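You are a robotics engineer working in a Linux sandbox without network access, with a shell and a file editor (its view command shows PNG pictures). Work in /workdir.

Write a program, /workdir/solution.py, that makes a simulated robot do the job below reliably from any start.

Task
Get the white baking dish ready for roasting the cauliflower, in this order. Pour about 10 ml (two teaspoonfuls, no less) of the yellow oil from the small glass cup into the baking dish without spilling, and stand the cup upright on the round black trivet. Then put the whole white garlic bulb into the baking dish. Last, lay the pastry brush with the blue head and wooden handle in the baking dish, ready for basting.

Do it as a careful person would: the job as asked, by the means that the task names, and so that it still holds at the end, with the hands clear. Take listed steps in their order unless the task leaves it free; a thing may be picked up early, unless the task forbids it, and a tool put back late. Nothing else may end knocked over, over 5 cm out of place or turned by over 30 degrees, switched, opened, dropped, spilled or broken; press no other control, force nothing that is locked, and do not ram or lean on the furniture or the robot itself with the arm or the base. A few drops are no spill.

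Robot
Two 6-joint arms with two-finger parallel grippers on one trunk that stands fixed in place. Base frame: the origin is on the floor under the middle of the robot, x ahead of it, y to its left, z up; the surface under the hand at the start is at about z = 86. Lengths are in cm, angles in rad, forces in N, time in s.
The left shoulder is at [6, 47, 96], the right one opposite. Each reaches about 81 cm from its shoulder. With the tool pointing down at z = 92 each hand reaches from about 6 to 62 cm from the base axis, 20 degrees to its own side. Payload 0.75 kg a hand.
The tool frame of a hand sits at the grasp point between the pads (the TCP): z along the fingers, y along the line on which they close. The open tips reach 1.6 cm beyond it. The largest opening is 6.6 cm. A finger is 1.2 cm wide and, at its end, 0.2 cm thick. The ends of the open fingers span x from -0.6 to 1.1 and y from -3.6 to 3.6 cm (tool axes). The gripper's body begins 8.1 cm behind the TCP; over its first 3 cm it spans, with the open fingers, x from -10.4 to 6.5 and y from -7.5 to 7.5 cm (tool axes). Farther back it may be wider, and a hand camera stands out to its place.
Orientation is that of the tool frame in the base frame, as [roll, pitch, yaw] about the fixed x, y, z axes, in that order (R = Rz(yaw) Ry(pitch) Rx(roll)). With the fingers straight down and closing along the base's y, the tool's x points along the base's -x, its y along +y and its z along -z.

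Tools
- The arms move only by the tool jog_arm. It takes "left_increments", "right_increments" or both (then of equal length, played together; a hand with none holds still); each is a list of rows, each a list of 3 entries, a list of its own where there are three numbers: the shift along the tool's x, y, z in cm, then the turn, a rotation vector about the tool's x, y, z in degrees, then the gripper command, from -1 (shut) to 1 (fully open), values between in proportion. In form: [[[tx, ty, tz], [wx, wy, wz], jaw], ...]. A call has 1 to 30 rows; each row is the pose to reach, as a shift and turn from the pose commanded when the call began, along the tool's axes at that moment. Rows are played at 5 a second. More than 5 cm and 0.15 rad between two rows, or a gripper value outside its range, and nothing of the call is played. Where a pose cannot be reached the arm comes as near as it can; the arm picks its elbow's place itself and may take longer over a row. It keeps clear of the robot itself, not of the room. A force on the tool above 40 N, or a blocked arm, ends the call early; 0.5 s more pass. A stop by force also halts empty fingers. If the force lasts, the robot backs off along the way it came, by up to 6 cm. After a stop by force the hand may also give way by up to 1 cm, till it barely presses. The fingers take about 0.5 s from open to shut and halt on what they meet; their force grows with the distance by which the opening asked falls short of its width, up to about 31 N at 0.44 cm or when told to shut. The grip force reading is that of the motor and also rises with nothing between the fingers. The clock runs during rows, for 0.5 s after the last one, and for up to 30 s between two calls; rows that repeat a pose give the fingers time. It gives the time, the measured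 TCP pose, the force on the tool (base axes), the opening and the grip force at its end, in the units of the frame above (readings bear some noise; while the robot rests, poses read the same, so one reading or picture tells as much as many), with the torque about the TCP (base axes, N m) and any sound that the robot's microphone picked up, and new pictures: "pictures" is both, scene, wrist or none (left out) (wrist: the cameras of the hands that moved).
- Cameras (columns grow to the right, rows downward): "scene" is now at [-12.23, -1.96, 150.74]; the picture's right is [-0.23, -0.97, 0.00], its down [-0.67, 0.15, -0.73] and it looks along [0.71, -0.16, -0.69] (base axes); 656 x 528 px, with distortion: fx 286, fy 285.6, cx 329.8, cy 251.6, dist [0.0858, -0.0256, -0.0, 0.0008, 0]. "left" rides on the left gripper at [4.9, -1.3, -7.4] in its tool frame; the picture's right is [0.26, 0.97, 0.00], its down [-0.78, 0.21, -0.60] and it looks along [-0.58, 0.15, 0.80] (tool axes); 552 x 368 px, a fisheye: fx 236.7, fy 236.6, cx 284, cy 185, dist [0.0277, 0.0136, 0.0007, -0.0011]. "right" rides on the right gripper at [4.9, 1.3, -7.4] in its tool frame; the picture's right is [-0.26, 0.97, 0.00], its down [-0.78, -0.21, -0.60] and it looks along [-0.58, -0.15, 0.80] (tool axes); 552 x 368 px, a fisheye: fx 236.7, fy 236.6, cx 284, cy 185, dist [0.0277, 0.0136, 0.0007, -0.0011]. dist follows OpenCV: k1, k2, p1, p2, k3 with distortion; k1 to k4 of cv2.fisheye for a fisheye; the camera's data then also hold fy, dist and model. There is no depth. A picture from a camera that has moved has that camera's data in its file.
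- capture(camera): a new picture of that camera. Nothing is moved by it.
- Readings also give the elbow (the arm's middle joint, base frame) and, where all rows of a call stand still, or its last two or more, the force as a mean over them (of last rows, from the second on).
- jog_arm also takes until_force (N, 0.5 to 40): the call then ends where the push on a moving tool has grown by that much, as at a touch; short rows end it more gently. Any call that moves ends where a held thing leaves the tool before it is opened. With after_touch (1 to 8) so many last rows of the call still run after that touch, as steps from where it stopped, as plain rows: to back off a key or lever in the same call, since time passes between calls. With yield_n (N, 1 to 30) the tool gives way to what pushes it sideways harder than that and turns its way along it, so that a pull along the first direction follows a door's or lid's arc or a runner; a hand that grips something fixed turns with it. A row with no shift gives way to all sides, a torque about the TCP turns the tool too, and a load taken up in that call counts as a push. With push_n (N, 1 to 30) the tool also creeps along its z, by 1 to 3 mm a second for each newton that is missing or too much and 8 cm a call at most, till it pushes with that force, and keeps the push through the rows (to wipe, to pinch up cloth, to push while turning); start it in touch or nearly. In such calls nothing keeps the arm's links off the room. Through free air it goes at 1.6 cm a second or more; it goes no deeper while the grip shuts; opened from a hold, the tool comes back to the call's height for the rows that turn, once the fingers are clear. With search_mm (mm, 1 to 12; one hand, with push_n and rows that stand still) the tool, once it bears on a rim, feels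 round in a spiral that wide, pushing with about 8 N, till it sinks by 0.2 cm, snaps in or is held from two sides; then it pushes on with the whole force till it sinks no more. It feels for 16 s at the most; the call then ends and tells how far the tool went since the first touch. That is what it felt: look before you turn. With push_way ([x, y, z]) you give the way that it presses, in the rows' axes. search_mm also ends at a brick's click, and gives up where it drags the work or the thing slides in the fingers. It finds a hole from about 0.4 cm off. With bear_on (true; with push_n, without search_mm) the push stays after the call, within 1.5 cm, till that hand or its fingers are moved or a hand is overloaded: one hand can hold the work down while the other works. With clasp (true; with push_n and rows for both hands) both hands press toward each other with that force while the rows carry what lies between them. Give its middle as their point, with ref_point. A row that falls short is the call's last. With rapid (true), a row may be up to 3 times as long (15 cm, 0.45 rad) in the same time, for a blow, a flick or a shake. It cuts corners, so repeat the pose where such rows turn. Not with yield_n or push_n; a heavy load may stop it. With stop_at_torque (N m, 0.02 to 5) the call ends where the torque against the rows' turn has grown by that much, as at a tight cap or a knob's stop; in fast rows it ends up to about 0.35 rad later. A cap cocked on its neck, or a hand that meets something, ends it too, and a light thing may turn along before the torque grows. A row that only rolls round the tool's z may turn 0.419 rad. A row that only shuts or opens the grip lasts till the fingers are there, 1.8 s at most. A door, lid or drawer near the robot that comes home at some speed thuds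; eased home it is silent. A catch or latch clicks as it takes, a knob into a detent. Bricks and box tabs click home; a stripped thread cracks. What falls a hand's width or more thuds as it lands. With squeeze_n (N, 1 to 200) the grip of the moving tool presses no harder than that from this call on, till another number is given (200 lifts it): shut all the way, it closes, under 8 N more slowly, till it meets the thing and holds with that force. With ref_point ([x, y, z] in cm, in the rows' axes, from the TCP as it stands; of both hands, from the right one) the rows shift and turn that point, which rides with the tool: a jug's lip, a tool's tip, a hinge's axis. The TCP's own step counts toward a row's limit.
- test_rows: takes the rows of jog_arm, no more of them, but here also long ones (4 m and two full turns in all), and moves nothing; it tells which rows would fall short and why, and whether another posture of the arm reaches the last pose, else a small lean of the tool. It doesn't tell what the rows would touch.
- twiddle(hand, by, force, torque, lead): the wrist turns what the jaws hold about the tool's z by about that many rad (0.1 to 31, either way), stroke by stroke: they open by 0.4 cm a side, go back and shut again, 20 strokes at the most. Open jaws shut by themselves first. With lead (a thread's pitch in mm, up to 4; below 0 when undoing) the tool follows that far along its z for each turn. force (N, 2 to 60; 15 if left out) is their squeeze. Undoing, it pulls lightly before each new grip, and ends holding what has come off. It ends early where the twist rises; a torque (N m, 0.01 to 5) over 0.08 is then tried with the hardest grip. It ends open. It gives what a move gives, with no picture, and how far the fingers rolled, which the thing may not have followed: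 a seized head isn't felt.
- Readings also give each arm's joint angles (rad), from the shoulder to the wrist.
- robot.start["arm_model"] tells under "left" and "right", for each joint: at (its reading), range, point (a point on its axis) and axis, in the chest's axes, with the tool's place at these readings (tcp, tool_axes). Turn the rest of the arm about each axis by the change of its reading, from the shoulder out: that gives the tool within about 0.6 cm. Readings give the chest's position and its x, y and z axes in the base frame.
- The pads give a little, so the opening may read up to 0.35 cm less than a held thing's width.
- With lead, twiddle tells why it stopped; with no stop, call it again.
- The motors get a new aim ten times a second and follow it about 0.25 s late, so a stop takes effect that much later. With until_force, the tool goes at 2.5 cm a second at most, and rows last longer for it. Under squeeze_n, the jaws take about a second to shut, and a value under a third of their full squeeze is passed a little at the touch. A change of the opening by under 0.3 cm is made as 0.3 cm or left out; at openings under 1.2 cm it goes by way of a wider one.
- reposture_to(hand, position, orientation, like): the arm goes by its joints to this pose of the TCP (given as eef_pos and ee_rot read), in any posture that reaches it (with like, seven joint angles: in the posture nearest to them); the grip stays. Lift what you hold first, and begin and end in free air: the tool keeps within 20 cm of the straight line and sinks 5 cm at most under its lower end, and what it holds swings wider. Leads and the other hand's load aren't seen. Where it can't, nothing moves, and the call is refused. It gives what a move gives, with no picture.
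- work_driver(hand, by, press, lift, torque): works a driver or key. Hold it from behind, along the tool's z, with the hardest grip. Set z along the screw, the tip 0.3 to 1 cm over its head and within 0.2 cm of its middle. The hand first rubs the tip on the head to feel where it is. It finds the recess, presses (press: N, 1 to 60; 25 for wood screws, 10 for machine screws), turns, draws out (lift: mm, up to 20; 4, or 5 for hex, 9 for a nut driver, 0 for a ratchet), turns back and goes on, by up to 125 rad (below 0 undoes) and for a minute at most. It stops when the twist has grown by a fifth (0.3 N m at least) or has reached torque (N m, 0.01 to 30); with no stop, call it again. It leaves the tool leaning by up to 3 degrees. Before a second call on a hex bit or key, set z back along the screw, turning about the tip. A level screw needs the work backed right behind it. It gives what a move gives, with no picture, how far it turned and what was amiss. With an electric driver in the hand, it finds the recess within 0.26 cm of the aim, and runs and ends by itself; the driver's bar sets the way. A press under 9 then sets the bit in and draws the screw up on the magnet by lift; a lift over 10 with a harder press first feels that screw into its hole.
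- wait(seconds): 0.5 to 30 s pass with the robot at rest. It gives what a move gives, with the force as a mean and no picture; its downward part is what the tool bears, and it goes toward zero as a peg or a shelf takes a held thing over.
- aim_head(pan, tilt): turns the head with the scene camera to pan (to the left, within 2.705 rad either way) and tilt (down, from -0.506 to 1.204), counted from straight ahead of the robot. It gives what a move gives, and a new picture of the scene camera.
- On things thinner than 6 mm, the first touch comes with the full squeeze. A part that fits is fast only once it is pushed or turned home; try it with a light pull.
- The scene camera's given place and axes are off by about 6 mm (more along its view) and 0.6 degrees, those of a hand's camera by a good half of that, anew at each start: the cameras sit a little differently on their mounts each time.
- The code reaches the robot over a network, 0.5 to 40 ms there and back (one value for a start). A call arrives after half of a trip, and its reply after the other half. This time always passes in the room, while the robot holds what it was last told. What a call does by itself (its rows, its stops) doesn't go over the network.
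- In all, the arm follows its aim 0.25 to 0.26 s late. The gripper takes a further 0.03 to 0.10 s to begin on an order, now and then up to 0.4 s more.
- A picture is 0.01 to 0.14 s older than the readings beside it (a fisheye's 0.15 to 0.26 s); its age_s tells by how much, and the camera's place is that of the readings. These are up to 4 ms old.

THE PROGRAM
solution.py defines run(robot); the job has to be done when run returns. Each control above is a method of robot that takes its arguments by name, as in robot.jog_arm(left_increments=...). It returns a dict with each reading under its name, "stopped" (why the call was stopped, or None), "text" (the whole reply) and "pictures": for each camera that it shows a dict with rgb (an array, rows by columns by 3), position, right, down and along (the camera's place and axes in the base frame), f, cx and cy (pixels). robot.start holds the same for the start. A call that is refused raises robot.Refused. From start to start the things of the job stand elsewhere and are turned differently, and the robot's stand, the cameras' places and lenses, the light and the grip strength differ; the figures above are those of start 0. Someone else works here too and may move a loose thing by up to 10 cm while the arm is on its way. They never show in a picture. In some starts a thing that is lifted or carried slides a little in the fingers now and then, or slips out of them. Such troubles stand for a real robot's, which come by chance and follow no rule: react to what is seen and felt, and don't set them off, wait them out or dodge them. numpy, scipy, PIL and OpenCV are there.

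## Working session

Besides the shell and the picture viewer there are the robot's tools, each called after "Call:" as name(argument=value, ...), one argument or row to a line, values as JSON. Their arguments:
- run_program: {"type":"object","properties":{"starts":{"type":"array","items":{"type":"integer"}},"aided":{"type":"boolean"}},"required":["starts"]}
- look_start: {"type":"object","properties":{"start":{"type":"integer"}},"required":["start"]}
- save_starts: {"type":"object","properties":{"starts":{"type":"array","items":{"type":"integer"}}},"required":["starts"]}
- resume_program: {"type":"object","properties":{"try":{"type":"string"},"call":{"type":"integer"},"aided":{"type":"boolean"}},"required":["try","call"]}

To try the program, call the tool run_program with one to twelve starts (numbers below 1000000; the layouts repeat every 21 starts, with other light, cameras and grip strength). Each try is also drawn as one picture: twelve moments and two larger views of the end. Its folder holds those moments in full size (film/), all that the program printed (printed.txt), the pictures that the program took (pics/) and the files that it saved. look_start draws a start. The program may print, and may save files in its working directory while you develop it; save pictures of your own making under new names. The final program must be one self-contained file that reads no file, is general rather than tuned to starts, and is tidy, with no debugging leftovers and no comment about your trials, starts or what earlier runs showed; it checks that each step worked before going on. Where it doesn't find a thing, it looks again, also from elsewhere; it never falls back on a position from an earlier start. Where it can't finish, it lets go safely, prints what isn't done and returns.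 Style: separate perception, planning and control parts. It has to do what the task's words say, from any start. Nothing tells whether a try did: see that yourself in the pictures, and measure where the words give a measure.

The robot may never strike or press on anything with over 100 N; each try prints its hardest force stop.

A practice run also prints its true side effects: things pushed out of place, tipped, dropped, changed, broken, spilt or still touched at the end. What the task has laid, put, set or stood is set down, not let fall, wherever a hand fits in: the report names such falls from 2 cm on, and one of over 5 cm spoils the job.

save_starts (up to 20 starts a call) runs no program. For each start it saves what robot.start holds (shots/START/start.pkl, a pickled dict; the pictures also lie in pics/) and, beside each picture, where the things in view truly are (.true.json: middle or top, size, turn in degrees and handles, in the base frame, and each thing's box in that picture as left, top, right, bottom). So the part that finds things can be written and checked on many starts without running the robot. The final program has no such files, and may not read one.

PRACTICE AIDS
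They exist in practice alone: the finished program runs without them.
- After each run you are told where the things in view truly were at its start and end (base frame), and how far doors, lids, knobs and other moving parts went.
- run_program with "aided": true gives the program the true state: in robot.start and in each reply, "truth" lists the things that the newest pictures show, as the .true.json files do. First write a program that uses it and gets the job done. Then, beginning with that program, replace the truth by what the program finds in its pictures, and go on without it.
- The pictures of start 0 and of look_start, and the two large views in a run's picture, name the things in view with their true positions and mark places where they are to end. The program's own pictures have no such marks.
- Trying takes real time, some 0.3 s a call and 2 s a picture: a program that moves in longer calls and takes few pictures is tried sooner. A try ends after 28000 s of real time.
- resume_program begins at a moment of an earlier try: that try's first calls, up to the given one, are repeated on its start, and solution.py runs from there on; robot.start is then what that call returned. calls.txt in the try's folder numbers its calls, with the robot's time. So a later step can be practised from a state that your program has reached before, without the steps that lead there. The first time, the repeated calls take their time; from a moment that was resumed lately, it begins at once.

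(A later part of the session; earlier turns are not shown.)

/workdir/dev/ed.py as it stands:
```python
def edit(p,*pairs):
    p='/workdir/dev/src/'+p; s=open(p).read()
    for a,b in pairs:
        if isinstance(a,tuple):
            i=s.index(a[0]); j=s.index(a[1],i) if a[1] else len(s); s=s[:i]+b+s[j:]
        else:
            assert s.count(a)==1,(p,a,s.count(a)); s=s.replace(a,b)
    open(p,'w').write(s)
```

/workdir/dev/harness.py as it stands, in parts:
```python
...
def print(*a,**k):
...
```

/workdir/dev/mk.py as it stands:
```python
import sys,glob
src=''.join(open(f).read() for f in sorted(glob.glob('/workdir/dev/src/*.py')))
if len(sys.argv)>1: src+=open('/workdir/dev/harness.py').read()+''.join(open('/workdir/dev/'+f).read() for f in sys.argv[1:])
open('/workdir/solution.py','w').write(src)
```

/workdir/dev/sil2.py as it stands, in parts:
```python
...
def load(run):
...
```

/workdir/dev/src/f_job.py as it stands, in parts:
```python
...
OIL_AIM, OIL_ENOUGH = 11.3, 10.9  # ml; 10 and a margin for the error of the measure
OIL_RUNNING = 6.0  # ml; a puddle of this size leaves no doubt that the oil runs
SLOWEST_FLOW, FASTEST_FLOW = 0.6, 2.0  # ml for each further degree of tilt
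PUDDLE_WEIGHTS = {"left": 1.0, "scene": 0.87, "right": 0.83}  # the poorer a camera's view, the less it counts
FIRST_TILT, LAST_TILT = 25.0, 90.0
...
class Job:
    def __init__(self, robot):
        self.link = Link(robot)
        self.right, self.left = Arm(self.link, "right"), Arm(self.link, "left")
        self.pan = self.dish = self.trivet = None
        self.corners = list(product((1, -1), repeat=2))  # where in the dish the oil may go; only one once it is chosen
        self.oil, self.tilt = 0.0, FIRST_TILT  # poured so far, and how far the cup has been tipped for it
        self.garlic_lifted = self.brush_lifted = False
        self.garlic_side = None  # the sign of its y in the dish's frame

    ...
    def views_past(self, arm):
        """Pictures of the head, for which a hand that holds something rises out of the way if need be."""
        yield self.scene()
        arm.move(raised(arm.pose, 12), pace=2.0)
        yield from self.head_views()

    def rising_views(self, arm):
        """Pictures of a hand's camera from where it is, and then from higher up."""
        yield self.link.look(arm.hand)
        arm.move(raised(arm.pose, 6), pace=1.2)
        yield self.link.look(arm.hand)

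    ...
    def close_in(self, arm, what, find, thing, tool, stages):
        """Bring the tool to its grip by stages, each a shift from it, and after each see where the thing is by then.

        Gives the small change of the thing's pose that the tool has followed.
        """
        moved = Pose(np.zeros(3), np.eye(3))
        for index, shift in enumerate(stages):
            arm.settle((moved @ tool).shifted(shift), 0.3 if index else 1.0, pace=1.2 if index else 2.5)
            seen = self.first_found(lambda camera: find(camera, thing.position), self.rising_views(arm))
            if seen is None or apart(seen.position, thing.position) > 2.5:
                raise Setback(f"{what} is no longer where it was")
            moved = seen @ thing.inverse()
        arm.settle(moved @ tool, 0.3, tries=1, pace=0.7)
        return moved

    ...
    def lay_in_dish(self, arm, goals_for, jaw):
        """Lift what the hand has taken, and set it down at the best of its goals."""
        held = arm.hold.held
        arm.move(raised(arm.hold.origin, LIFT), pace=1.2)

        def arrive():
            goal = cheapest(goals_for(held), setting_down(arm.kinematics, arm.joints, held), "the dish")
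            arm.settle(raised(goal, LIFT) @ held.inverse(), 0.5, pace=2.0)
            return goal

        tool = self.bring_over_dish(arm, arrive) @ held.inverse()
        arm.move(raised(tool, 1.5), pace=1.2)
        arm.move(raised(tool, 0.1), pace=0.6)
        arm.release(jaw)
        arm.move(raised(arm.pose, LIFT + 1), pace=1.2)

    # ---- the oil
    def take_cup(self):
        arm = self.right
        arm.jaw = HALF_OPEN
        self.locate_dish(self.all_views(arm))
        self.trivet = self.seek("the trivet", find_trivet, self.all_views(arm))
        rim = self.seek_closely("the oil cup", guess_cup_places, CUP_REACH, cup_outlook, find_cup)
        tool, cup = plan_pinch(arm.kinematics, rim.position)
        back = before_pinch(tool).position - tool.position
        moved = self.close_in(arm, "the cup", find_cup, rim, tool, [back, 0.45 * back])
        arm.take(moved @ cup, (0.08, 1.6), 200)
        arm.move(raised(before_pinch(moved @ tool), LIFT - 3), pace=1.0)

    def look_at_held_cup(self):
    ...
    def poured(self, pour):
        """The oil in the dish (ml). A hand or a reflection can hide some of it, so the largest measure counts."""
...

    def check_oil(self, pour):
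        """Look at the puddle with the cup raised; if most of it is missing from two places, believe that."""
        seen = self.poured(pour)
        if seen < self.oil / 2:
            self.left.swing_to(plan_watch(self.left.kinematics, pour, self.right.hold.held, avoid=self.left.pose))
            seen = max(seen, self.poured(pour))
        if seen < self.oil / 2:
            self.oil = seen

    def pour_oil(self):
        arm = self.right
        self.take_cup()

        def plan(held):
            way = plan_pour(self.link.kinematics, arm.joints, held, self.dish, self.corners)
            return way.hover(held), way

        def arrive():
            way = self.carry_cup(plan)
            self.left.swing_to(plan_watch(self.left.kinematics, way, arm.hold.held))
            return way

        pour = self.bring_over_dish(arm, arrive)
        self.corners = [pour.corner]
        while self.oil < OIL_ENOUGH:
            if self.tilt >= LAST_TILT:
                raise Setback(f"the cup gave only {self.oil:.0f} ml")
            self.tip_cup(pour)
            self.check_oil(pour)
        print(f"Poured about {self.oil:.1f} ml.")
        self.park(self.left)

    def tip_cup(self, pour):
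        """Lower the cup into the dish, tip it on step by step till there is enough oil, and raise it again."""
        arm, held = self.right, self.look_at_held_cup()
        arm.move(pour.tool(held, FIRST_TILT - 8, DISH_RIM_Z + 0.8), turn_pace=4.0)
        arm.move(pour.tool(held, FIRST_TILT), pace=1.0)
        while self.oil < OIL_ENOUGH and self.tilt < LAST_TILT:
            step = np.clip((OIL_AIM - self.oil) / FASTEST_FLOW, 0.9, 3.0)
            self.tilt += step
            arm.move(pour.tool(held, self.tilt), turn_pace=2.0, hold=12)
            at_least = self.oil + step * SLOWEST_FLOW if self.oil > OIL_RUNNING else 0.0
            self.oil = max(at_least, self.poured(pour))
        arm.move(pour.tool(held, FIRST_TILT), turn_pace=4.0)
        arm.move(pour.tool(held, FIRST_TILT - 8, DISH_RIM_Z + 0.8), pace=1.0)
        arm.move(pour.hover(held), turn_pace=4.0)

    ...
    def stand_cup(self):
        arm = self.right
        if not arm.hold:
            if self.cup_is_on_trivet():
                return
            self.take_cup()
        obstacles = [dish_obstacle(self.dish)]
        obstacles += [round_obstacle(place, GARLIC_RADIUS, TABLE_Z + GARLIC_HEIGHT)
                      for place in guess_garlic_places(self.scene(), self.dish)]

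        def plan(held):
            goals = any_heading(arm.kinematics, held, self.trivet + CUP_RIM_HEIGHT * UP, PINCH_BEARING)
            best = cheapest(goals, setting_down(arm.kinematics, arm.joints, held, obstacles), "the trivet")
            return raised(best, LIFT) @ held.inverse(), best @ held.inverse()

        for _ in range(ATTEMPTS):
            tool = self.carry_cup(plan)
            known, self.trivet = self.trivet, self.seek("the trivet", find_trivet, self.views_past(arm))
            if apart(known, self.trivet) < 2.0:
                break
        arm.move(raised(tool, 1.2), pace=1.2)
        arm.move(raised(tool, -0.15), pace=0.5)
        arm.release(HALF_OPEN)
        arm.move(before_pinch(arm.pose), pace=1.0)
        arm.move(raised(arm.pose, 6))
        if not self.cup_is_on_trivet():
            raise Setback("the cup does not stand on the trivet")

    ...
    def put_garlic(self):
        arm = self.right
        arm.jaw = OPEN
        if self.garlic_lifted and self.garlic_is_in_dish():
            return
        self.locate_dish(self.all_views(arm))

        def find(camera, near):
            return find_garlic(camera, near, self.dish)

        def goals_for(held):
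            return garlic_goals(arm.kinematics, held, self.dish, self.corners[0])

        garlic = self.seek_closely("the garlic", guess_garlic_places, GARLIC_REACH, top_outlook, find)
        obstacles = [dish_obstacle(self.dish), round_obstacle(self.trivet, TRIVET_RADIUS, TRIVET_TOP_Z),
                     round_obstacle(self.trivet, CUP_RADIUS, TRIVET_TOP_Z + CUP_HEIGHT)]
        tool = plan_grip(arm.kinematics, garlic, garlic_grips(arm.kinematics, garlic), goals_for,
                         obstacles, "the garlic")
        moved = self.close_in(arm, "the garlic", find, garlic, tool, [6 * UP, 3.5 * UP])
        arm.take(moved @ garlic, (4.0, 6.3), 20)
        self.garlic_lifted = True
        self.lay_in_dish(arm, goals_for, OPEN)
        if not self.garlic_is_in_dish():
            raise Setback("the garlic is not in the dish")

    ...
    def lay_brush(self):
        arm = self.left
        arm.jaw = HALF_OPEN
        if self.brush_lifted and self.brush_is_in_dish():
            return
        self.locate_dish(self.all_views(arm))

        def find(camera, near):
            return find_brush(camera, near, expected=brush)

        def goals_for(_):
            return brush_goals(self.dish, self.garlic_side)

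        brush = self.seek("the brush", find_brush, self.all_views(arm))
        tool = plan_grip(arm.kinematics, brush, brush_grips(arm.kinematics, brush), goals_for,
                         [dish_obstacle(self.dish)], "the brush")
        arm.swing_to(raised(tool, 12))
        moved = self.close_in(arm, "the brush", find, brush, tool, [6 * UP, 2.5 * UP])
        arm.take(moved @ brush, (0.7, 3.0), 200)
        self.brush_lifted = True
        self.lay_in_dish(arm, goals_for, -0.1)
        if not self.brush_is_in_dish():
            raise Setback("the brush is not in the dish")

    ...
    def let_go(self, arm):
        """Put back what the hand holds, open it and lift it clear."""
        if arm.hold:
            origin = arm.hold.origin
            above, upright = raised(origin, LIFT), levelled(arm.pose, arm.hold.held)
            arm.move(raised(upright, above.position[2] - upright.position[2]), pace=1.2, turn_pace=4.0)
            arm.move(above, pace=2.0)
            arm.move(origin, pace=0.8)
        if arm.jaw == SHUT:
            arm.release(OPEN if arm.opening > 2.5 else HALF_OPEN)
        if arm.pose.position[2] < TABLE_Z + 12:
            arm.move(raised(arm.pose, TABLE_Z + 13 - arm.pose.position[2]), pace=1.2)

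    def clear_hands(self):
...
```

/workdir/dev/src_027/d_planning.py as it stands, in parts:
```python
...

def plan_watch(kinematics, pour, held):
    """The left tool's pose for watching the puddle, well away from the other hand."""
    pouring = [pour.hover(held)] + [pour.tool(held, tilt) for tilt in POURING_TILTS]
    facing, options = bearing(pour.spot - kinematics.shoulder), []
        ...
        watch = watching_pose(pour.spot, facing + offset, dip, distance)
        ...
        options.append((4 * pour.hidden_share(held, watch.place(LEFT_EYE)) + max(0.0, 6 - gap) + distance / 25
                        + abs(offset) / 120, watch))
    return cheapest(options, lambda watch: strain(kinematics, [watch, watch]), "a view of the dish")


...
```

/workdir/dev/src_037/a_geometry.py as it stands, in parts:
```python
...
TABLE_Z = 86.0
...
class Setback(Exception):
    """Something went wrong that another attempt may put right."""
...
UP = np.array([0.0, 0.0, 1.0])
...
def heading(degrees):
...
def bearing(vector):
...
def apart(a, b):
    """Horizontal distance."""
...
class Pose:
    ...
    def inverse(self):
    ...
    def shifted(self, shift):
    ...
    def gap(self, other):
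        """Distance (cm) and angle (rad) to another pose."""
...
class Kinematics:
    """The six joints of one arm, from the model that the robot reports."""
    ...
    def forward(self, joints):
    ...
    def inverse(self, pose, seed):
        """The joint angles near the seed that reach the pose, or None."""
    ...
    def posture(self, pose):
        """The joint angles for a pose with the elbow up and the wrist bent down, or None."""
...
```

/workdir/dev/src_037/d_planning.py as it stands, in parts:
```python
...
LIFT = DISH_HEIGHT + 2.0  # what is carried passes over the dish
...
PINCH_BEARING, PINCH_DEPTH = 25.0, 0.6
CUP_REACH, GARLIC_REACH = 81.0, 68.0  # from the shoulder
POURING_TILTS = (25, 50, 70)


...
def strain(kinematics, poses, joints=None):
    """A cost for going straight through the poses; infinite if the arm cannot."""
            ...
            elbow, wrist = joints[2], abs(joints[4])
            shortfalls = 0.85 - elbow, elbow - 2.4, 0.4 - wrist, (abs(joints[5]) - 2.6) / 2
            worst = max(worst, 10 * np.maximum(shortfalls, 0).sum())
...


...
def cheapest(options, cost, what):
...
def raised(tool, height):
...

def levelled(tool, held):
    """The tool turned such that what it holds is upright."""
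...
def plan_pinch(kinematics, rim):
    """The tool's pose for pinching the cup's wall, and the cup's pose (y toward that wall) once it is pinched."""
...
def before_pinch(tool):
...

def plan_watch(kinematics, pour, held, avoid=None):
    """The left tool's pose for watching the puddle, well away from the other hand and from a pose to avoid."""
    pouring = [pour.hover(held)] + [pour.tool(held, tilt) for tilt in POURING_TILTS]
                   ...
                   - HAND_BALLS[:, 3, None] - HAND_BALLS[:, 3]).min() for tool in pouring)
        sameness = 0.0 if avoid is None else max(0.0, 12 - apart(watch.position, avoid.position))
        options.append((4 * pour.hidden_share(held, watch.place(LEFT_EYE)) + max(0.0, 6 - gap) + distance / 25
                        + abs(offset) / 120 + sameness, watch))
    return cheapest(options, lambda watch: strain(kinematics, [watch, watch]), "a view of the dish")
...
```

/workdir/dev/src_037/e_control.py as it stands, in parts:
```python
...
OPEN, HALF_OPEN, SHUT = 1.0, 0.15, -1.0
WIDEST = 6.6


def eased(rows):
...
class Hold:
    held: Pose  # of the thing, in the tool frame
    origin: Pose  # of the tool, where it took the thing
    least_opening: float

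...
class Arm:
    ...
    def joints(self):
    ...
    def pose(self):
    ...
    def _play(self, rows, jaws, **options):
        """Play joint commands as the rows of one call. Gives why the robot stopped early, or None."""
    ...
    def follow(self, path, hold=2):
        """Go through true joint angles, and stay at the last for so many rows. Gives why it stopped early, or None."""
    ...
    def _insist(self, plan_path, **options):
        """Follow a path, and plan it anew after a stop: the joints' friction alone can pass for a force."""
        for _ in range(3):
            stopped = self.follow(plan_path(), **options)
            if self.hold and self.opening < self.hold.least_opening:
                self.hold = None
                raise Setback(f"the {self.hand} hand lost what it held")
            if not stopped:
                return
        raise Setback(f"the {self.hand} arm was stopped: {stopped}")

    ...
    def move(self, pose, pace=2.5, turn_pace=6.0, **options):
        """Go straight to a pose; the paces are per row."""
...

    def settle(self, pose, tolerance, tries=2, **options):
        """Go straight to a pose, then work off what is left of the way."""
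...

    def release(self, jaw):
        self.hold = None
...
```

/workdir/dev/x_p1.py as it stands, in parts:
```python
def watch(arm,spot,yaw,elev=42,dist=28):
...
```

```bash
cd /workdir/dev; cp -r src src_039; cat > t3.py <<'E'
from ed import edit
edit('d_planning.py',
('''CUP_REACH, GARLIC_REACH = 81.0, 68.0  # from the shoulder
''','''CUP_REACH, GARLIC_REACH = 81.0, 68.0  # from the shoulder
STRETCHED = 0.85  # the elbow's angle below which the arm gets clumsy
'''),
('shortfalls = 0.85 - elbow,','shortfalls = STRETCHED - elbow,'),
('''def levelled(tool, held):''','''def way_up(kinematics, joints, height):
    """The tool's pose that much higher; an arm that is stretched out also draws back toward its shoulder."""
    tool = kinematics.forward(joints)
    outward = heading(bearing(tool.position - kinematics.shoulder))
    options = [(back / 3, tool.shifted(height * UP - back * outward)) for back in (0, 3, 6, 9)]
    return cheapest(options, lambda pose: strain(kinematics, [tool, pose], joints), "the way up")


def levelled(tool, held):'''),
('def plan_watch(kinematics, pour, held, avoid=None):','def plan_watch(kinematics, pour, held):'),
(', well away from the other hand and from a pose to avoid."""',', well away from the other hand."""'),
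('''        sameness = 0.0 if avoid is None else max(0.0, 12 - apart(watch.position, avoid.position))
''',''),
(' + abs(offset) / 120 + sameness, watch))',' + abs(offset) / 120, watch))'))
edit('e_control.py',
('''    origin: Pose  # of the tool, where it took the thing
''','''    origin: np.ndarray  # the joint angles at which the hand took it
'''),
('''            stopped = self.follow(plan_path(), **options)
''','''            path = plan_path()
            stopped = self.follow(path, **options)
'''),
('''            if not stopped:
                return
        raise''','''            if not stopped or self.pose.gap(self.kinematics.forward(path[-1]))[0] < 0.5:
                return
        raise'''),
('''        for _ in range(3):
            path = plan_path()''','''        for _ in range(4):
            path = plan_path()'''),
(('    def settle(self','    def release(self'),'''    def rise(self, height):
        self.move(way_up(self.kinematics, self.joints, height), pace=1.2)

    def settle(self, pose, tolerance, tries=2, **options):
        """Go straight to a pose, then work off what is left of the way; a stretched arm overshoots such small steps."""
        self.move(pose, **options)
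        for _ in range(tries):
            if self.pose.gap(pose)[0] > max(tolerance, 0.7 if self.joints[2] < STRETCHED else 0.0):
                self.move(pose)

    def set_jaw(self, jaw, **options):
        """Open or shut the fingers in small steps, so that they do not flick what lies between them."""
        self.jaw = jaw
        for _ in range(4):  # a stop by force halts the fingers too
            now = 2 * self.opening / WIDEST - 1
            steps = int(np.clip(abs(jaw - now) / 0.1, 1, 6))
            jaws = [*np.linspace(now, jaw, steps + 1)[1:].clip(SHUT, OPEN), jaw, jaw]
            if not self._play([self.command] * len(jaws), jaws, **options):
                return
        raise Setback(f"the {self.hand} hand's fingers were stopped")

    def take(self, tool, thing, openings, squeeze):
        """Go the last bit to the tool's pose and grip the thing there; the fingers have to stop within the openings."""
        self.settle(tool, 0.3, tries=1, pace=0.7)
        self.set_jaw(SHUT, squeeze_n=squeeze)
        if self.link.readings[self.hand + "_grip_force"] < FIRM_GRIP:
            self.set_jaw(SHUT)
        if not openings[0] < self.opening < openings[1] or self.pose.gap(tool)[0] > 1.2:
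            raise Setback(f"the {self.hand} hand missed its grip")
        self.hold = Hold(self.pose.inverse() @ thing, self.joints, openings[0])

'''),
('''WIDEST = 6.6
''','''WIDEST = 6.6
FIRM_GRIP = 12.0  # N; with less, the fingers are still on their way
'''))
edit('f_job.py',
('''OIL_RUNNING = 6.0  # ml; a puddle of this size leaves no doubt that the oil runs
''','''OIL_RUNNING = 6.0  # ml; a puddle of this size leaves no doubt that the oil runs
OIL_UNSEEN = 3.5  # ml; so much may count as poured on the strength of the tilt alone
'''),
('''        self.oil, self.tilt = 0.0, FIRST_TILT  # poured so far, and how far the cup has been tipped for it
''','''        self.oil = self.oil_seen = 0.0  # poured so far, and the largest puddle that has been measured
        self.tilt = FIRST_TILT  # how far the cup has been tipped for it
'''),
('''        arm.move(raised(arm.pose, 12), pace=2.0)
''','''        arm.rise(12)
'''),
('''        arm.move(raised(arm.pose, 6), pace=1.2)
''','''        arm.rise(6)
'''),
('Bring the tool to its grip by stages','Bring the tool near its grip by stages'),
('''        Gives the small change of the thing's pose that the tool has followed.
''','''        Gives the small change of the thing's pose that the tool has to follow.
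'''),
('''        arm.settle(moved @ tool, 0.3, tries=1, pace=0.7)
''',''),
('''        arm.move(raised(arm.hold.origin, LIFT), pace=1.2)
''','''        arm.rise(LIFT)
'''),
('''        arm.move(raised(arm.pose, LIFT + 1), pace=1.2)
''','''        arm.rise(LIFT + 1)
'''),
('''        arm.take(moved @ cup, (0.08, 1.6), 200)
        arm.move(raised(before_pinch(moved @ tool), LIFT - 3), pace=1.0)
''','''        arm.take(moved @ tool, moved @ cup, (0.08, 1.6), 200)
        arm.rise(LIFT + 1.5)
'''),
(('    def check_oil(self','    def pour_oil(self'),''),
(('''        while self.oil < OIL_ENOUGH:
            if self.tilt''','''        print(f"Poured'''),'''        self.tip_cup(pour)
        if self.oil < OIL_ENOUGH:
            raise Setback(f"the cup gave only {self.oil:.0f} ml")
'''),
('''            at_least = self.oil + step * SLOWEST_FLOW if self.oil > OIL_RUNNING else 0.0
            self.oil = max(at_least, self.poured(pour))
''','''            self.oil_seen = max(self.oil_seen, self.poured(pour))
            at_least = self.oil + step * SLOWEST_FLOW if self.oil > OIL_RUNNING else 0.0
            self.oil = np.clip(at_least, self.oil_seen, self.oil_seen + OIL_UNSEEN)
'''),
('''        arm.move(raised(arm.pose, 6))
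''','''        arm.rise(6)
'''),
('arm.take(moved @ garlic,','arm.take(moved @ tool, moved @ garlic,'),
('arm.take(moved @ brush,','arm.take(moved @ tool, moved @ brush,'),
('''            origin = arm.hold.origin
            above, upright = raised(origin, LIFT), levelled(arm.pose, arm.hold.held)
''','''            origin = arm.kinematics.forward(arm.hold.origin)
            above, upright = way_up(arm.kinematics, arm.hold.origin, LIFT), levelled(arm.pose, arm.hold.held)
'''),
('''            arm.move(raised(arm.pose, TABLE_Z + 13 - arm.pose.position[2]), pace=1.2)
''','''            arm.rise(TABLE_Z + 13 - arm.pose.position[2])
'''))
E
python t3.py; awk 'length>120{print FILENAME": "FNR}' src/*.py; cat > t7.py <<'E'
from lib import *
st=pickle.load(open('/workdir/runs/039_start2009/rec.pkl','rb'))[4]; k=Kinematics(st,'right')
for d in (62,66,70,72,74,75,76,77,78):
    rim=k.shoulder*[1,1,0]+d*heading(15)+[0,0,90.3]
    tool,cup=plan_pinch(k,rim); q=k.posture(tool); old=raised(before_pinch(tool),LIFT-3)
    print(d,q[2].round(2),'old',old.position-tool.position,[(h,(way_up(k,q,h).position-tool.position).round(1),k.posture(way_up(k,q,h))[2].round(2)) for h in (6,9)])
E
python t7.py | sed 's/np.float64//g;s/array//g'; grep -n "first picture\|def _insist" -A14 src/e_control.py
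```

```text
62 1.1 old [-1.1  -0.28 10.28] [(6, ([-0., -0.,  6.]), (0.96)), (9, ([-0., -0.,  9.]), (0.86))]
66 0.87 old [-1.24 -0.42 10.2 ] [(6, ([-2.9, -0.9,  6. ]), (0.99)), (9, ([-2.9, -0.9,  9. ]), (0.9))]
70 0.87 old [-1.68 -0.87  9.83] [(6, ([-2.9, -0.9,  6. ]), (1.02)), (9, ([-2.9, -0.9,  9. ]), (0.94))]
72 0.86 old [-1.92 -0.89  9.63] [(6, ([-2.9, -0.9,  6. ]), (1.02)), (9, ([-2.9, -0.9,  9. ]), (0.95))]
74 0.79 old [-2.07 -1.04  9.4 ] [(6, ([-2.9, -0.9,  6. ]), (0.98)), (9, ([-2.9, -0.9,  9. ]), (0.91))]
75 0.66 old [-2.07 -1.04  9.4 ] [(6, ([-2.9, -0.9,  6. ]), (0.89)), (9, ([-2.9, -0.9,  9. ]), (0.82))]
76 0.64 old [-2.19 -0.94  9.32] [(6, ([-2.9, -0.9,  6. ]), (0.88)), (9, ([-2.9, -0.9,  9. ]), (0.81))]
77 0.53 old [-2.24 -0.99  9.24] [(6, ([-5.7, -1.7,  6. ]), (1.08)), (9, ([-5.7, -1.7,  9. ]), (1.03))]
78 0.43 old [-2.32 -1.07  9.07] [(6, ([-5.7, -1.7,  6. ]), (1.06)), (9, ([-5.7, -1.7,  9. ]), (1.01))]
127:    def _insist(self, plan_path, **options):
128-        """Follow a path, and plan it anew after a stop: the joints' friction alone can pass for a force."""
129-        for _ in range(4):
130-            path = plan_path()
131-            stopped = self.follow(path, **options)
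132-            if self.hold and self.opening < self.hold.least_opening:
133-                self.hold = None
134-                raise Setback(f"the {self.hand} hand lost what it held")
135-            if not stopped or self.pose.gap(self.kinematics.forward(path[-1]))[0] < 0.5:
136-                return
137-        raise Setback(f"the {self.hand} arm was stopped: {stopped}")
138-
139-    def swing_to(self, pose):
140-        """Go to a pose in free air by the joints."""
141-        goal = self.kinematics.posture(pose)
```

```bash
cd /workdir/dev; cat > t3.py <<'E'
from ed import edit
edit('f_job.py',
('''        arm.rise(LIFT)
''','''        arm.move(raised(arm.pose, LIFT), pace=1.2)
'''),
('''        arm.rise(LIFT + 1)
''','''        arm.move(raised(arm.pose, LIFT + 1), pace=1.2)
'''),
('arm.rise(LIFT + 1.5)','arm.rise(LIFT + 2)'))
E
python t3.py; python mk.py x_none.py; python -m pyflakes ../solution.py 2>/dev/null | head
```

```text
(no output)
```

Call:
run_program(
  starts=[2009,2030,2051,2072,2013,2034,2055,2076,2014,2015,2016,2017],
)

```text
start 2009: the program ran to its end; ended at 318 s after 192 calls; force stops 7, the hardest at 40 N; side effects: none; picture: runs/042_start2009/film.png
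truly, at the start (base frame, cm): glass oil cup middle [79.3, -28.6, 88.2], turned 169.0 degrees; baking dish middle [43.0, -6.0, 88.7], turned -90.0 degrees; trivet middle [55.8, -42.8, 86.9], turned 82.0 degrees; garlic bulb middle [34.0, -36.9, 88.6], turned -95.0 degrees; pastry brush middle [37.1, 20.7, 86.6], turned -38.0 degrees; hot plate dial middle [64.4, 50.5, 89.2], turned to -0.0 degrees (shut 0.0, open -240.0)
truly, at the end (base frame, cm): glass oil cup middle [56.2, -42.6, 90.0], turned 138.0 degrees; baking dish middle [43.0, -6.0, 88.7], turned -90.0 degrees; trivet middle [55.8, -42.8, 86.9], turned 82.0 degrees; garlic bulb middle [47.1, -11.6, 89.2], turned -74.0 degrees; pastry brush middle [39.0, -5.2, 87.2], turned -88.0 degrees; hot plate dial middle [64.4, 50.5, 89.2], turned to -0.0 degrees (shut 0.0, open -240.0); teaspoon middle [62.5, -63.0, 86.7], turned -86.0 degrees
truly, parts that move: hot plate dial turns from 0 (shut) to -240 (open) degrees: -0 at the start, -0 to -0 on the way, -0 at the end
Setback: the right arm was stopped: stopped in row 3 (right hand): the force on the tool passed its limit at 40 N (the readings are from after the stop); the commanded pose is now the measured one.
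Poured about 11.4 ml.
Done.

start 2030: the program ran to its end; ended at 305 s after 186 calls; force stops 10, the hardest at 40 N; side effects: none; picture: runs/042_start2030/film.png
truly, at the start (base frame, cm): glass oil cup middle [79.3, -28.6, 88.2], turned 169.0 degrees; baking dish middle [43.0, -6.0, 88.7], turned -90.0 degrees; trivet middle [55.8, -42.8, 86.9], turned 82.0 degrees; garlic bulb middle [34.0, -36.9, 88.6], turned -95.0 degrees; pastry brush middle [37.1, 20.7, 86.6], turned -38.0 degrees; seasoning dish middle [63.2, -26.9, 87.2], turned -91.0 degrees; pepper dish middle [63.8, -14.8, 87.2], turned -90.0 degrees; salt dish middle [64.0, -4.0, 87.2], turned -91.0 degrees
truly, at the end (base frame, cm): glass oil cup middle [56.1, -43.1, 90.0], turned 139.0 degrees; baking dish middle [43.0, -6.0, 88.7], turned -90.0 degrees; trivet middle [55.8, -42.8, 86.9], turned 82.0 degrees; garlic bulb middle [46.7, -12.2, 89.2], turned -73.0 degrees; pastry brush middle [38.7, -5.6, 87.2], turned 89.0 degrees; hot plate dial middle [64.4, 50.5, 89.2], turned to -0.0 degrees (shut 0.0, open -240.0); teaspoon middle [62.5, -63.0, 86.7], turned -86.0 degrees
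truly, parts that move: hot plate dial turns from 0 (shut) to -240 (open) degrees: -0 at the start, -0 to -0 on the way, -0 at the end
Setback: the right arm was stopped: stopped in row 3 (right hand): the force on the tool passed its limit at 40 N (the readings are from after the stop); the commanded pose is now the measured one.
Poured about 12.4 ml.
Done.

start 2051: the program ran to its end; ended at 316 s after 190 calls; force stops 10, the hardest at 40 N; side effects: none; picture: runs/042_start2051/film.png
truly, at the start (base frame, cm): glass oil cup middle [79.3, -28.6, 88.2], turned 169.0 degrees; baking dish middle [43.0, -6.0, 88.7], turned -90.0 degrees; trivet middle [55.8, -42.8, 86.9], turned 82.0 degrees; garlic bulb middle [34.0, -36.9, 88.6], turned -95.0 degrees; pastry brush middle [37.1, 20.7, 86.6], turned -38.0 degrees; seasoning dish middle [63.2, -26.9, 87.2], turned -91.0 degrees; salt dish middle [64.0, -4.0, 87.2], turned -91.0 degrees; pepper dish middle [63.8, -14.8, 87.2], turned -90.0 degrees
truly, at the end (base frame, cm): glass oil cup middle [55.8, -42.7, 90.0], turned 136.0 degrees; baking dish middle [43.0, -6.0, 88.7], turned -90.0 degrees; trivet middle [55.8, -42.8, 86.9], turned 82.0 degrees; garlic bulb middle [47.1, -11.7, 89.2], turned -74.0 degrees; pastry brush middle [38.7, -5.8, 87.2], turned -89.0 degrees; hot plate dial middle [64.4, 50.5, 89.2], turned to -0.0 degrees (shut 0.0, open -240.0); teaspoon middle [62.5, -63.0, 86.7], turned -86.0 degrees
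truly, parts that move: hot plate dial turns from 0 (shut) to -240 (open) degrees: -0 at the start, -0 to -0 on the way, -0 at the end
Setback: the right arm was stopped: stopped in row 3 (right hand): the force on the tool passed its limit at 40 N (the readings are from after the stop); the commanded pose is now the measured one.
Poured about 12.4 ml.
Done.

start 2072: the program ran to its end; ended at 309 s after 186 calls; force stops 10, the hardest at 40 N; side effects: none; picture: runs/042_start2072/film.png
truly, at the start (base frame, cm): glass oil cup middle [79.3, -28.6, 88.2], turned 169.0 degrees; baking dish middle [43.0, -6.0, 88.7], turned -90.0 degrees; trivet middle [55.8, -42.8, 86.9], turned 82.0 degrees; garlic bulb middle [34.0, -36.9, 88.6], turned -95.0 degrees; pastry brush middle [37.1, 20.7, 86.6], turned -38.0 degrees; hot plate dial middle [64.4, 50.5, 89.2], turned to -0.0 degrees (shut 0.0, open -240.0); seasoning dish middle [63.2, -26.8, 87.2], turned -91.0 degrees; steel pot middle [78.5, 53.5, 99.9], turned -90.0 degrees; pepper dish middle [63.8, -14.8, 87.2], turned -90.0 degrees; hot plate middle [78.4, 53.5, 89.7], turned -90.0 degrees
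truly, at the end (base frame, cm): glass oil cup middle [56.4, -42.9, 90.0], turned 131.0 degrees; baking dish middle [43.0, -6.0, 88.7], turned -90.0 degrees; trivet middle [55.8, -42.8, 86.9], turned 82.0 degrees; garlic bulb middle [47.0, -11.6, 89.2], turned -74.0 degrees; pastry brush middle [39.2, -5.7, 87.2], turned -88.0 degrees; hot plate dial middle [64.4, 50.5, 89.2], turned to -0.0 degrees (shut 0.0, open -240.0); teaspoon middle [62.5, -63.0, 86.7], turned -86.0 degrees
truly, parts that move: hot plate dial turns from 0 (shut) to -240 (open) degrees: -0 at the start, -0 to -0 on the way, -0 at the end
Setback: the right arm was stopped: stopped in row 3 (right hand): the force on the tool passed its limit at 40 N (the readings are from after the stop); the commanded pose is now the measured one.
Poured about 11.4 ml.
Done.

start 2013: the program ran to its end; ended at 272 s after 164 calls; force stops 0; side effects: none; picture: runs/042_start2013/film.png
truly, at the start (base frame, cm): glass oil cup middle [79.2, -24.2, 88.2], turned -17.0 degrees; baking dish middle [39.2, -10.1, 88.7], turned 99.0 degrees; trivet middle [59.8, -42.4, 86.9], turned -84.0 degrees; garlic bulb middle [42.3, -36.9, 88.6], turned 171.0 degrees; pastry brush middle [50.9, 26.5, 86.6], turned 103.0 degrees; hot plate dial middle [64.4, 50.5, 89.2], turned to -0.0 degrees (shut 0.0, open -240.0); seasoning dish middle [63.2, -26.9, 87.2], turned -91.0 degrees; steel pot middle [78.5, 53.5, 99.9], turned -90.0 degrees; pepper dish middle [63.8, -14.8, 87.2], turned -90.0 degrees; hot plate middle [78.4, 53.5, 89.7], turned -90.0 degrees
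truly, at the end (base frame, cm): glass oil cup middle [60.2, -42.7, 90.0], turned -32.0 degrees; baking dish middle [39.2, -10.1, 88.7], turned 99.0 degrees; trivet middle [59.8, -42.4, 86.9], turned -84.0 degrees; garlic bulb middle [41.9, -3.9, 89.2], turned -155.0 degrees; pastry brush middle [35.0, -10.9, 87.2], turned 99.0 degrees; hot plate dial middle [64.4, 50.5, 89.2], turned to -0.0 degrees (shut 0.0, open -240.0); teaspoon middle [62.5, -63.0, 86.7], turned -86.0 degrees
truly, parts that move: hot plate dial turns from 0 (shut) to -240 (open) degrees: -0 at the start, -0 to -0 on the way, -0 at the end
Poured about 11.0 ml.
Done.

start 2034: the program ran to its end; ended at 276 s after 160 calls; force stops 0; side effects: none; picture: runs/042_start2034/film.png
truly, at the start (base frame, cm): glass oil cup middle [79.2, -24.2, 88.2], turned -17.0 degrees; baking dish middle [39.2, -10.1, 88.7], turned 99.0 degrees; trivet middle [59.8, -42.4, 86.9], turned -84.0 degrees; garlic bulb middle [42.3, -36.9, 88.6], turned 171.0 degrees; pastry brush middle [50.9, 26.5, 86.6], turned 103.0 degrees; seasoning dish middle [63.2, -26.8, 87.2], turned -91.0 degrees; pepper dish middle [63.8, -14.8, 87.2], turned -90.0 degrees; salt dish middle [64.0, -4.0, 87.2], turned -91.0 degrees
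truly, at the end (base frame, cm): glass oil cup middle [60.4, -42.6, 90.0], turned -31.0 degrees; baking dish middle [39.2, -10.1, 88.7], turned 99.0 degrees; trivet middle [59.8, -42.4, 86.9], turned -84.0 degrees; garlic bulb middle [43.3, -15.3, 89.2], turned -164.0 degrees; pastry brush middle [34.8, -11.0, 87.2], turned 98.0 degrees; hot plate dial middle [64.4, 50.5, 89.2], turned to -0.0 degrees (shut 0.0, open -240.0); teaspoon middle [62.5, -63.0, 86.7], turned -86.0 degrees
truly, parts that move: hot plate dial turns from 0 (shut) to -240 (open) degrees: -0 at the start, -0 to -0 on the way, -0 at the end
Poured about 11.0 ml.
Done.

start 2055: the program ran to its end; ended at 279 s after 166 calls; force stops 0; side effects: none; picture: runs/042_start2055/film.png
truly, at the start (base frame, cm): glass oil cup middle [79.2, -24.2, 88.2], turned -17.0 degrees; baking dish middle [39.2, -10.1, 88.7], turned 99.0 degrees; trivet middle [59.8, -42.4, 86.9], turned -84.0 degrees; garlic bulb middle [42.3, -36.9, 88.6], turned 171.0 degrees; pastry brush middle [50.9, 26.5, 86.6], turned 103.0 degrees; hot plate dial middle [64.4, 50.5, 89.2], turned to -0.0 degrees (shut 0.0, open -240.0); steel pot middle [78.5, 53.5, 99.9], turned -90.0 degrees; seasoning dish middle [63.2, -26.8, 87.2], turned -91.0 degrees; pepper dish middle [63.8, -14.8, 87.2], turned -90.0 degrees; hot plate middle [78.4, 53.5, 89.7], turned -90.0 degrees
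truly, at the end (base frame, cm): glass oil cup middle [60.1, -42.7, 90.0], turned -31.0 degrees; baking dish middle [39.2, -10.1, 88.7], turned 99.0 degrees; trivet middle [59.8, -42.4, 86.9], turned -84.0 degrees; garlic bulb middle [43.2, -15.2, 89.2], turned -164.0 degrees; pastry brush middle [34.9, -11.0, 87.2], turned 98.0 degrees; hot plate dial middle [64.4, 50.5, 89.2], turned to -0.0 degrees (shut 0.0, open -240.0); teaspoon middle [62.5, -63.0, 86.7], turned -86.0 degrees
truly, parts that move: hot plate dial turns from 0 (shut) to -240 (open) degrees: -0 at the start, -0 to -0 on the way, -0 at the end
Poured about 11.0 ml.
Setback: the brush is no longer where it was.
Done.

start 2076: the program ran to its end; ended at 278 s after 170 calls; force stops 0; side effects: none; picture: runs/042_start2076/film.png
truly, at the start (base frame, cm): glass oil cup middle [79.2, -24.2, 88.2], turned -17.0 degrees; baking dish middle [39.2, -10.1, 88.7], turned 99.0 degrees; trivet middle [59.8, -42.4, 86.9], turned -84.0 degrees; garlic bulb middle [42.3, -36.9, 88.6], turned 171.0 degrees; pastry brush middle [50.9, 26.5, 86.6], turned 103.0 degrees; hot plate dial middle [64.4, 50.5, 89.2], turned to -0.0 degrees (shut 0.0, open -240.0); steel pot middle [78.5, 53.5, 99.9], turned -90.0 degrees; seasoning dish middle [63.2, -26.8, 87.2], turned -91.0 degrees; pepper dish middle [63.8, -14.8, 87.2], turned -90.0 degrees; hot plate middle [78.4, 53.5, 89.7], turned -90.0 degrees
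truly, at the end (base frame, cm): glass oil cup middle [59.9, -42.4, 90.0], turned -39.0 degrees; baking dish middle [39.2, -10.1, 88.7], turned 99.0 degrees; trivet middle [59.8, -42.4, 86.9], turned -84.0 degrees; garlic bulb middle [41.8, -3.5, 89.2], turned -154.0 degrees; pastry brush middle [34.9, -10.9, 87.2], turned 97.0 degrees; hot plate dial middle [64.4, 50.5, 89.2], turned to -0.0 degrees (shut 0.0, open -240.0); teaspoon middle [62.5, -63.0, 86.7], turned -86.0 degrees
truly, parts that move: hot plate dial turns from 0 (shut) to -240 (open) degrees: -0 at the start, -0 to -0 on the way, -0 at the end
Setback: the cup is no longer where it was.
Poured about 13.4 ml.
Done.

start 2014: the program ran to its end; ended at 263 s after 164 calls; force stops 0; side effects: none; picture: runs/042_start2014/film.png
truly, at the start (base frame, cm): glass oil cup middle [68.0, -27.0, 88.2], turned -26.0 degrees; baking dish middle [38.6, -11.2, 88.7], turned 1.0 degrees; trivet middle [40.0, -48.2, 86.9], turned -27.0 degrees; garlic bulb middle [29.5, -28.8, 88.6], turned 68.0 degrees; pastry brush middle [51.3, 18.1, 86.6], turned 171.0 degrees; hot plate dial middle [59.4, 50.5, 89.2], turned to -0.0 degrees (shut 0.0, open -240.0); seasoning dish middle [58.2, -26.9, 87.2], turned -91.0 degrees; pepper dish middle [58.8, -14.8, 87.2], turned -90.0 degrees
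truly, at the end (base frame, cm): glass oil cup middle [40.7, -48.2, 90.0], turned -40.0 degrees; baking dish middle [38.5, -10.9, 88.7], turned 1.0 degrees; trivet middle [40.0, -48.2, 86.9], turned -27.0 degrees; garlic bulb middle [32.5, -14.0, 89.2], turned 83.0 degrees; pastry brush middle [38.5, -6.8, 87.2], turned 180.0 degrees; hot plate dial middle [59.4, 50.5, 89.2], turned to -0.0 degrees (shut 0.0, open -240.0); teaspoon middle [57.5, -63.0, 86.7], turned -86.0 degrees; steel pot middle [73.5, 53.5, 99.9], turned -90.0 degrees
truly, parts that move: hot plate dial turns from 0 (shut) to -240 (open) degrees: -0 at the start, -0 to -0 on the way, -0 at the end
Poured about 12.6 ml.
Setback: the brush is no longer where it was.
Done.

start 2015: the program ran to its end; ended at 272 s after 171 calls; force stops 0; side effects: none; picture: runs/042_start2015/film.png
truly, at the start (base frame, cm): glass oil cup middle [67.1, -15.8, 88.2], turned 178.0 degrees; baking dish middle [36.3, 2.3, 88.7], turned -167.0 degrees; trivet middle [48.9, -36.4, 86.9], turned 173.0 degrees; garlic bulb middle [30.0, -20.8, 88.6], turned -27.0 degrees; pastry brush middle [48.2, 24.9, 86.6], turned -8.0 degrees; salt dish middle [59.0, 1.0, 87.2], turned -91.0 degrees; seasoning dish middle [58.2, -21.9, 87.2], turned -91.0 degrees; pepper dish middle [58.8, -9.8, 87.2], turned -90.0 degrees
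truly, at the end (base frame, cm): glass oil cup middle [49.3, -36.4, 90.0], turned 173.0 degrees; baking dish middle [36.3, 2.3, 88.7], turned -167.0 degrees; trivet middle [48.9, -36.4, 86.9], turned 173.0 degrees; garlic bulb middle [31.1, -1.9, 89.2], turned -14.0 degrees; pastry brush middle [34.5, 6.2, 87.2], turned 13.0 degrees; hot plate dial middle [59.4, 55.5, 89.2], turned to -0.0 degrees (shut 0.0, open -240.0); teaspoon middle [57.5, -58.0, 86.7], turned -86.0 degrees; steel pot middle [73.5, 58.5, 99.9], turned -90.0 degrees; whisk middle [68.0, -71.5, 88.3], turned 2.0 degrees
truly, parts that move: hot plate dial turns from 0 (shut) to -240 (open) degrees: -0 at the start, -0 to -0 on the way, -0 at the end
Poured about 11.3 ml.
Done.

start 2016: the program ran to its end; ended at 264 s after 160 calls; force stops 0; side effects: none; picture: runs/042_start2016/film.png
truly, at the start (base frame, cm): glass oil cup middle [78.0, -29.3, 88.2], turned 175.0 degrees; baking dish middle [35.4, -1.8, 88.7], turned -171.0 degrees; trivet middle [35.0, -48.8, 86.9], turned 35.0 degrees; garlic bulb middle [34.1, -29.1, 88.6], turned 96.0 degrees; pastry brush middle [46.0, 23.8, 86.6], turned -42.0 degrees; hot plate dial middle [59.4, 50.5, 89.2], turned to -0.0 degrees (shut 0.0, open -240.0); seasoning dish middle [58.2, -26.8, 87.2], turned -91.0 degrees; pepper dish middle [58.8, -14.8, 87.2], turned -90.0 degrees
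truly, at the end (base frame, cm): glass oil cup middle [35.3, -48.8, 90.0], turned -133.0 degrees; baking dish middle [35.4, -1.8, 88.7], turned -171.0 degrees; trivet middle [35.0, -48.8, 86.9], turned 35.0 degrees; garlic bulb middle [29.7, -5.9, 89.2], turned 124.0 degrees; pastry brush middle [34.3, 3.1, 87.2], turned 9.0 degrees; hot plate dial middle [59.4, 50.5, 89.2], turned to -0.0 degrees (shut 0.0, open -240.0); teaspoon middle [57.5, -63.0, 86.7], turned -86.0 degrees; steel pot middle [73.5, 53.5, 99.9], turned -90.0 degrees; hot plate middle [73.4, 53.5, 89.7], turned -90.0 degrees
truly, parts that move: hot plate dial turns from 0 (shut) to -240 (open) degrees: -0 at the start, -0 to -0 on the way, -0 at the end
Poured about 11.0 ml.
Done.

start 2017: the program ran to its end; ended at 266 s after 163 calls; force stops 0; side effects: none; picture: runs/042_start2017/film.png
truly, at the start (base frame, cm): glass oil cup middle [75.5, -28.5, 88.2], turned 64.0 degrees; baking dish middle [38.0, -6.0, 88.7], turned -90.0 degrees; trivet middle [54.5, -41.7, 86.9], turned 79.0 degrees; garlic bulb middle [38.2, -35.6, 88.6], turned -128.0 degrees; pastry brush middle [40.0, 20.0, 86.6], turned -10.0 degrees; hot plate dial middle [59.4, 50.5, 89.2], turned to -0.0 degrees (shut 0.0, open -240.0); seasoning dish middle [58.2, -26.8, 87.2], turned -91.0 degrees; steel pot middle [73.5, 53.5, 99.9], turned -90.0 degrees; pepper dish middle [58.8, -14.8, 87.2], turned -90.0 degrees; hot plate middle [73.4, 53.5, 89.7], turned -90.0 degrees; salt dish middle [59.0, -4.0, 87.2], turned -91.0 degrees
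truly, at the end (base frame, cm): glass oil cup middle [54.8, -41.6, 90.0], turned 77.0 degrees; baking dish middle [38.0, -6.0, 88.7], turned -90.0 degrees; trivet middle [54.5, -41.7, 86.9], turned 79.0 degrees; garlic bulb middle [41.3, -11.9, 89.2], turned -103.0 degrees; pastry brush middle [33.6, -6.8, 87.2], turned 90.0 degrees; hot plate dial middle [59.4, 50.5, 89.2], turned to -0.0 degrees (shut 0.0, open -240.0); teaspoon middle [57.5, -63.0, 86.7], turned -86.0 degrees; steel pot middle [73.5, 53.5, 99.9], turned -90.0 degrees
truly, parts that move: hot plate dial turns from 0 (shut) to -240 (open) degrees: -0 at the start, -0 to -0 on the way, -0 at the end
Poured about 12.3 ml.
Done.
```

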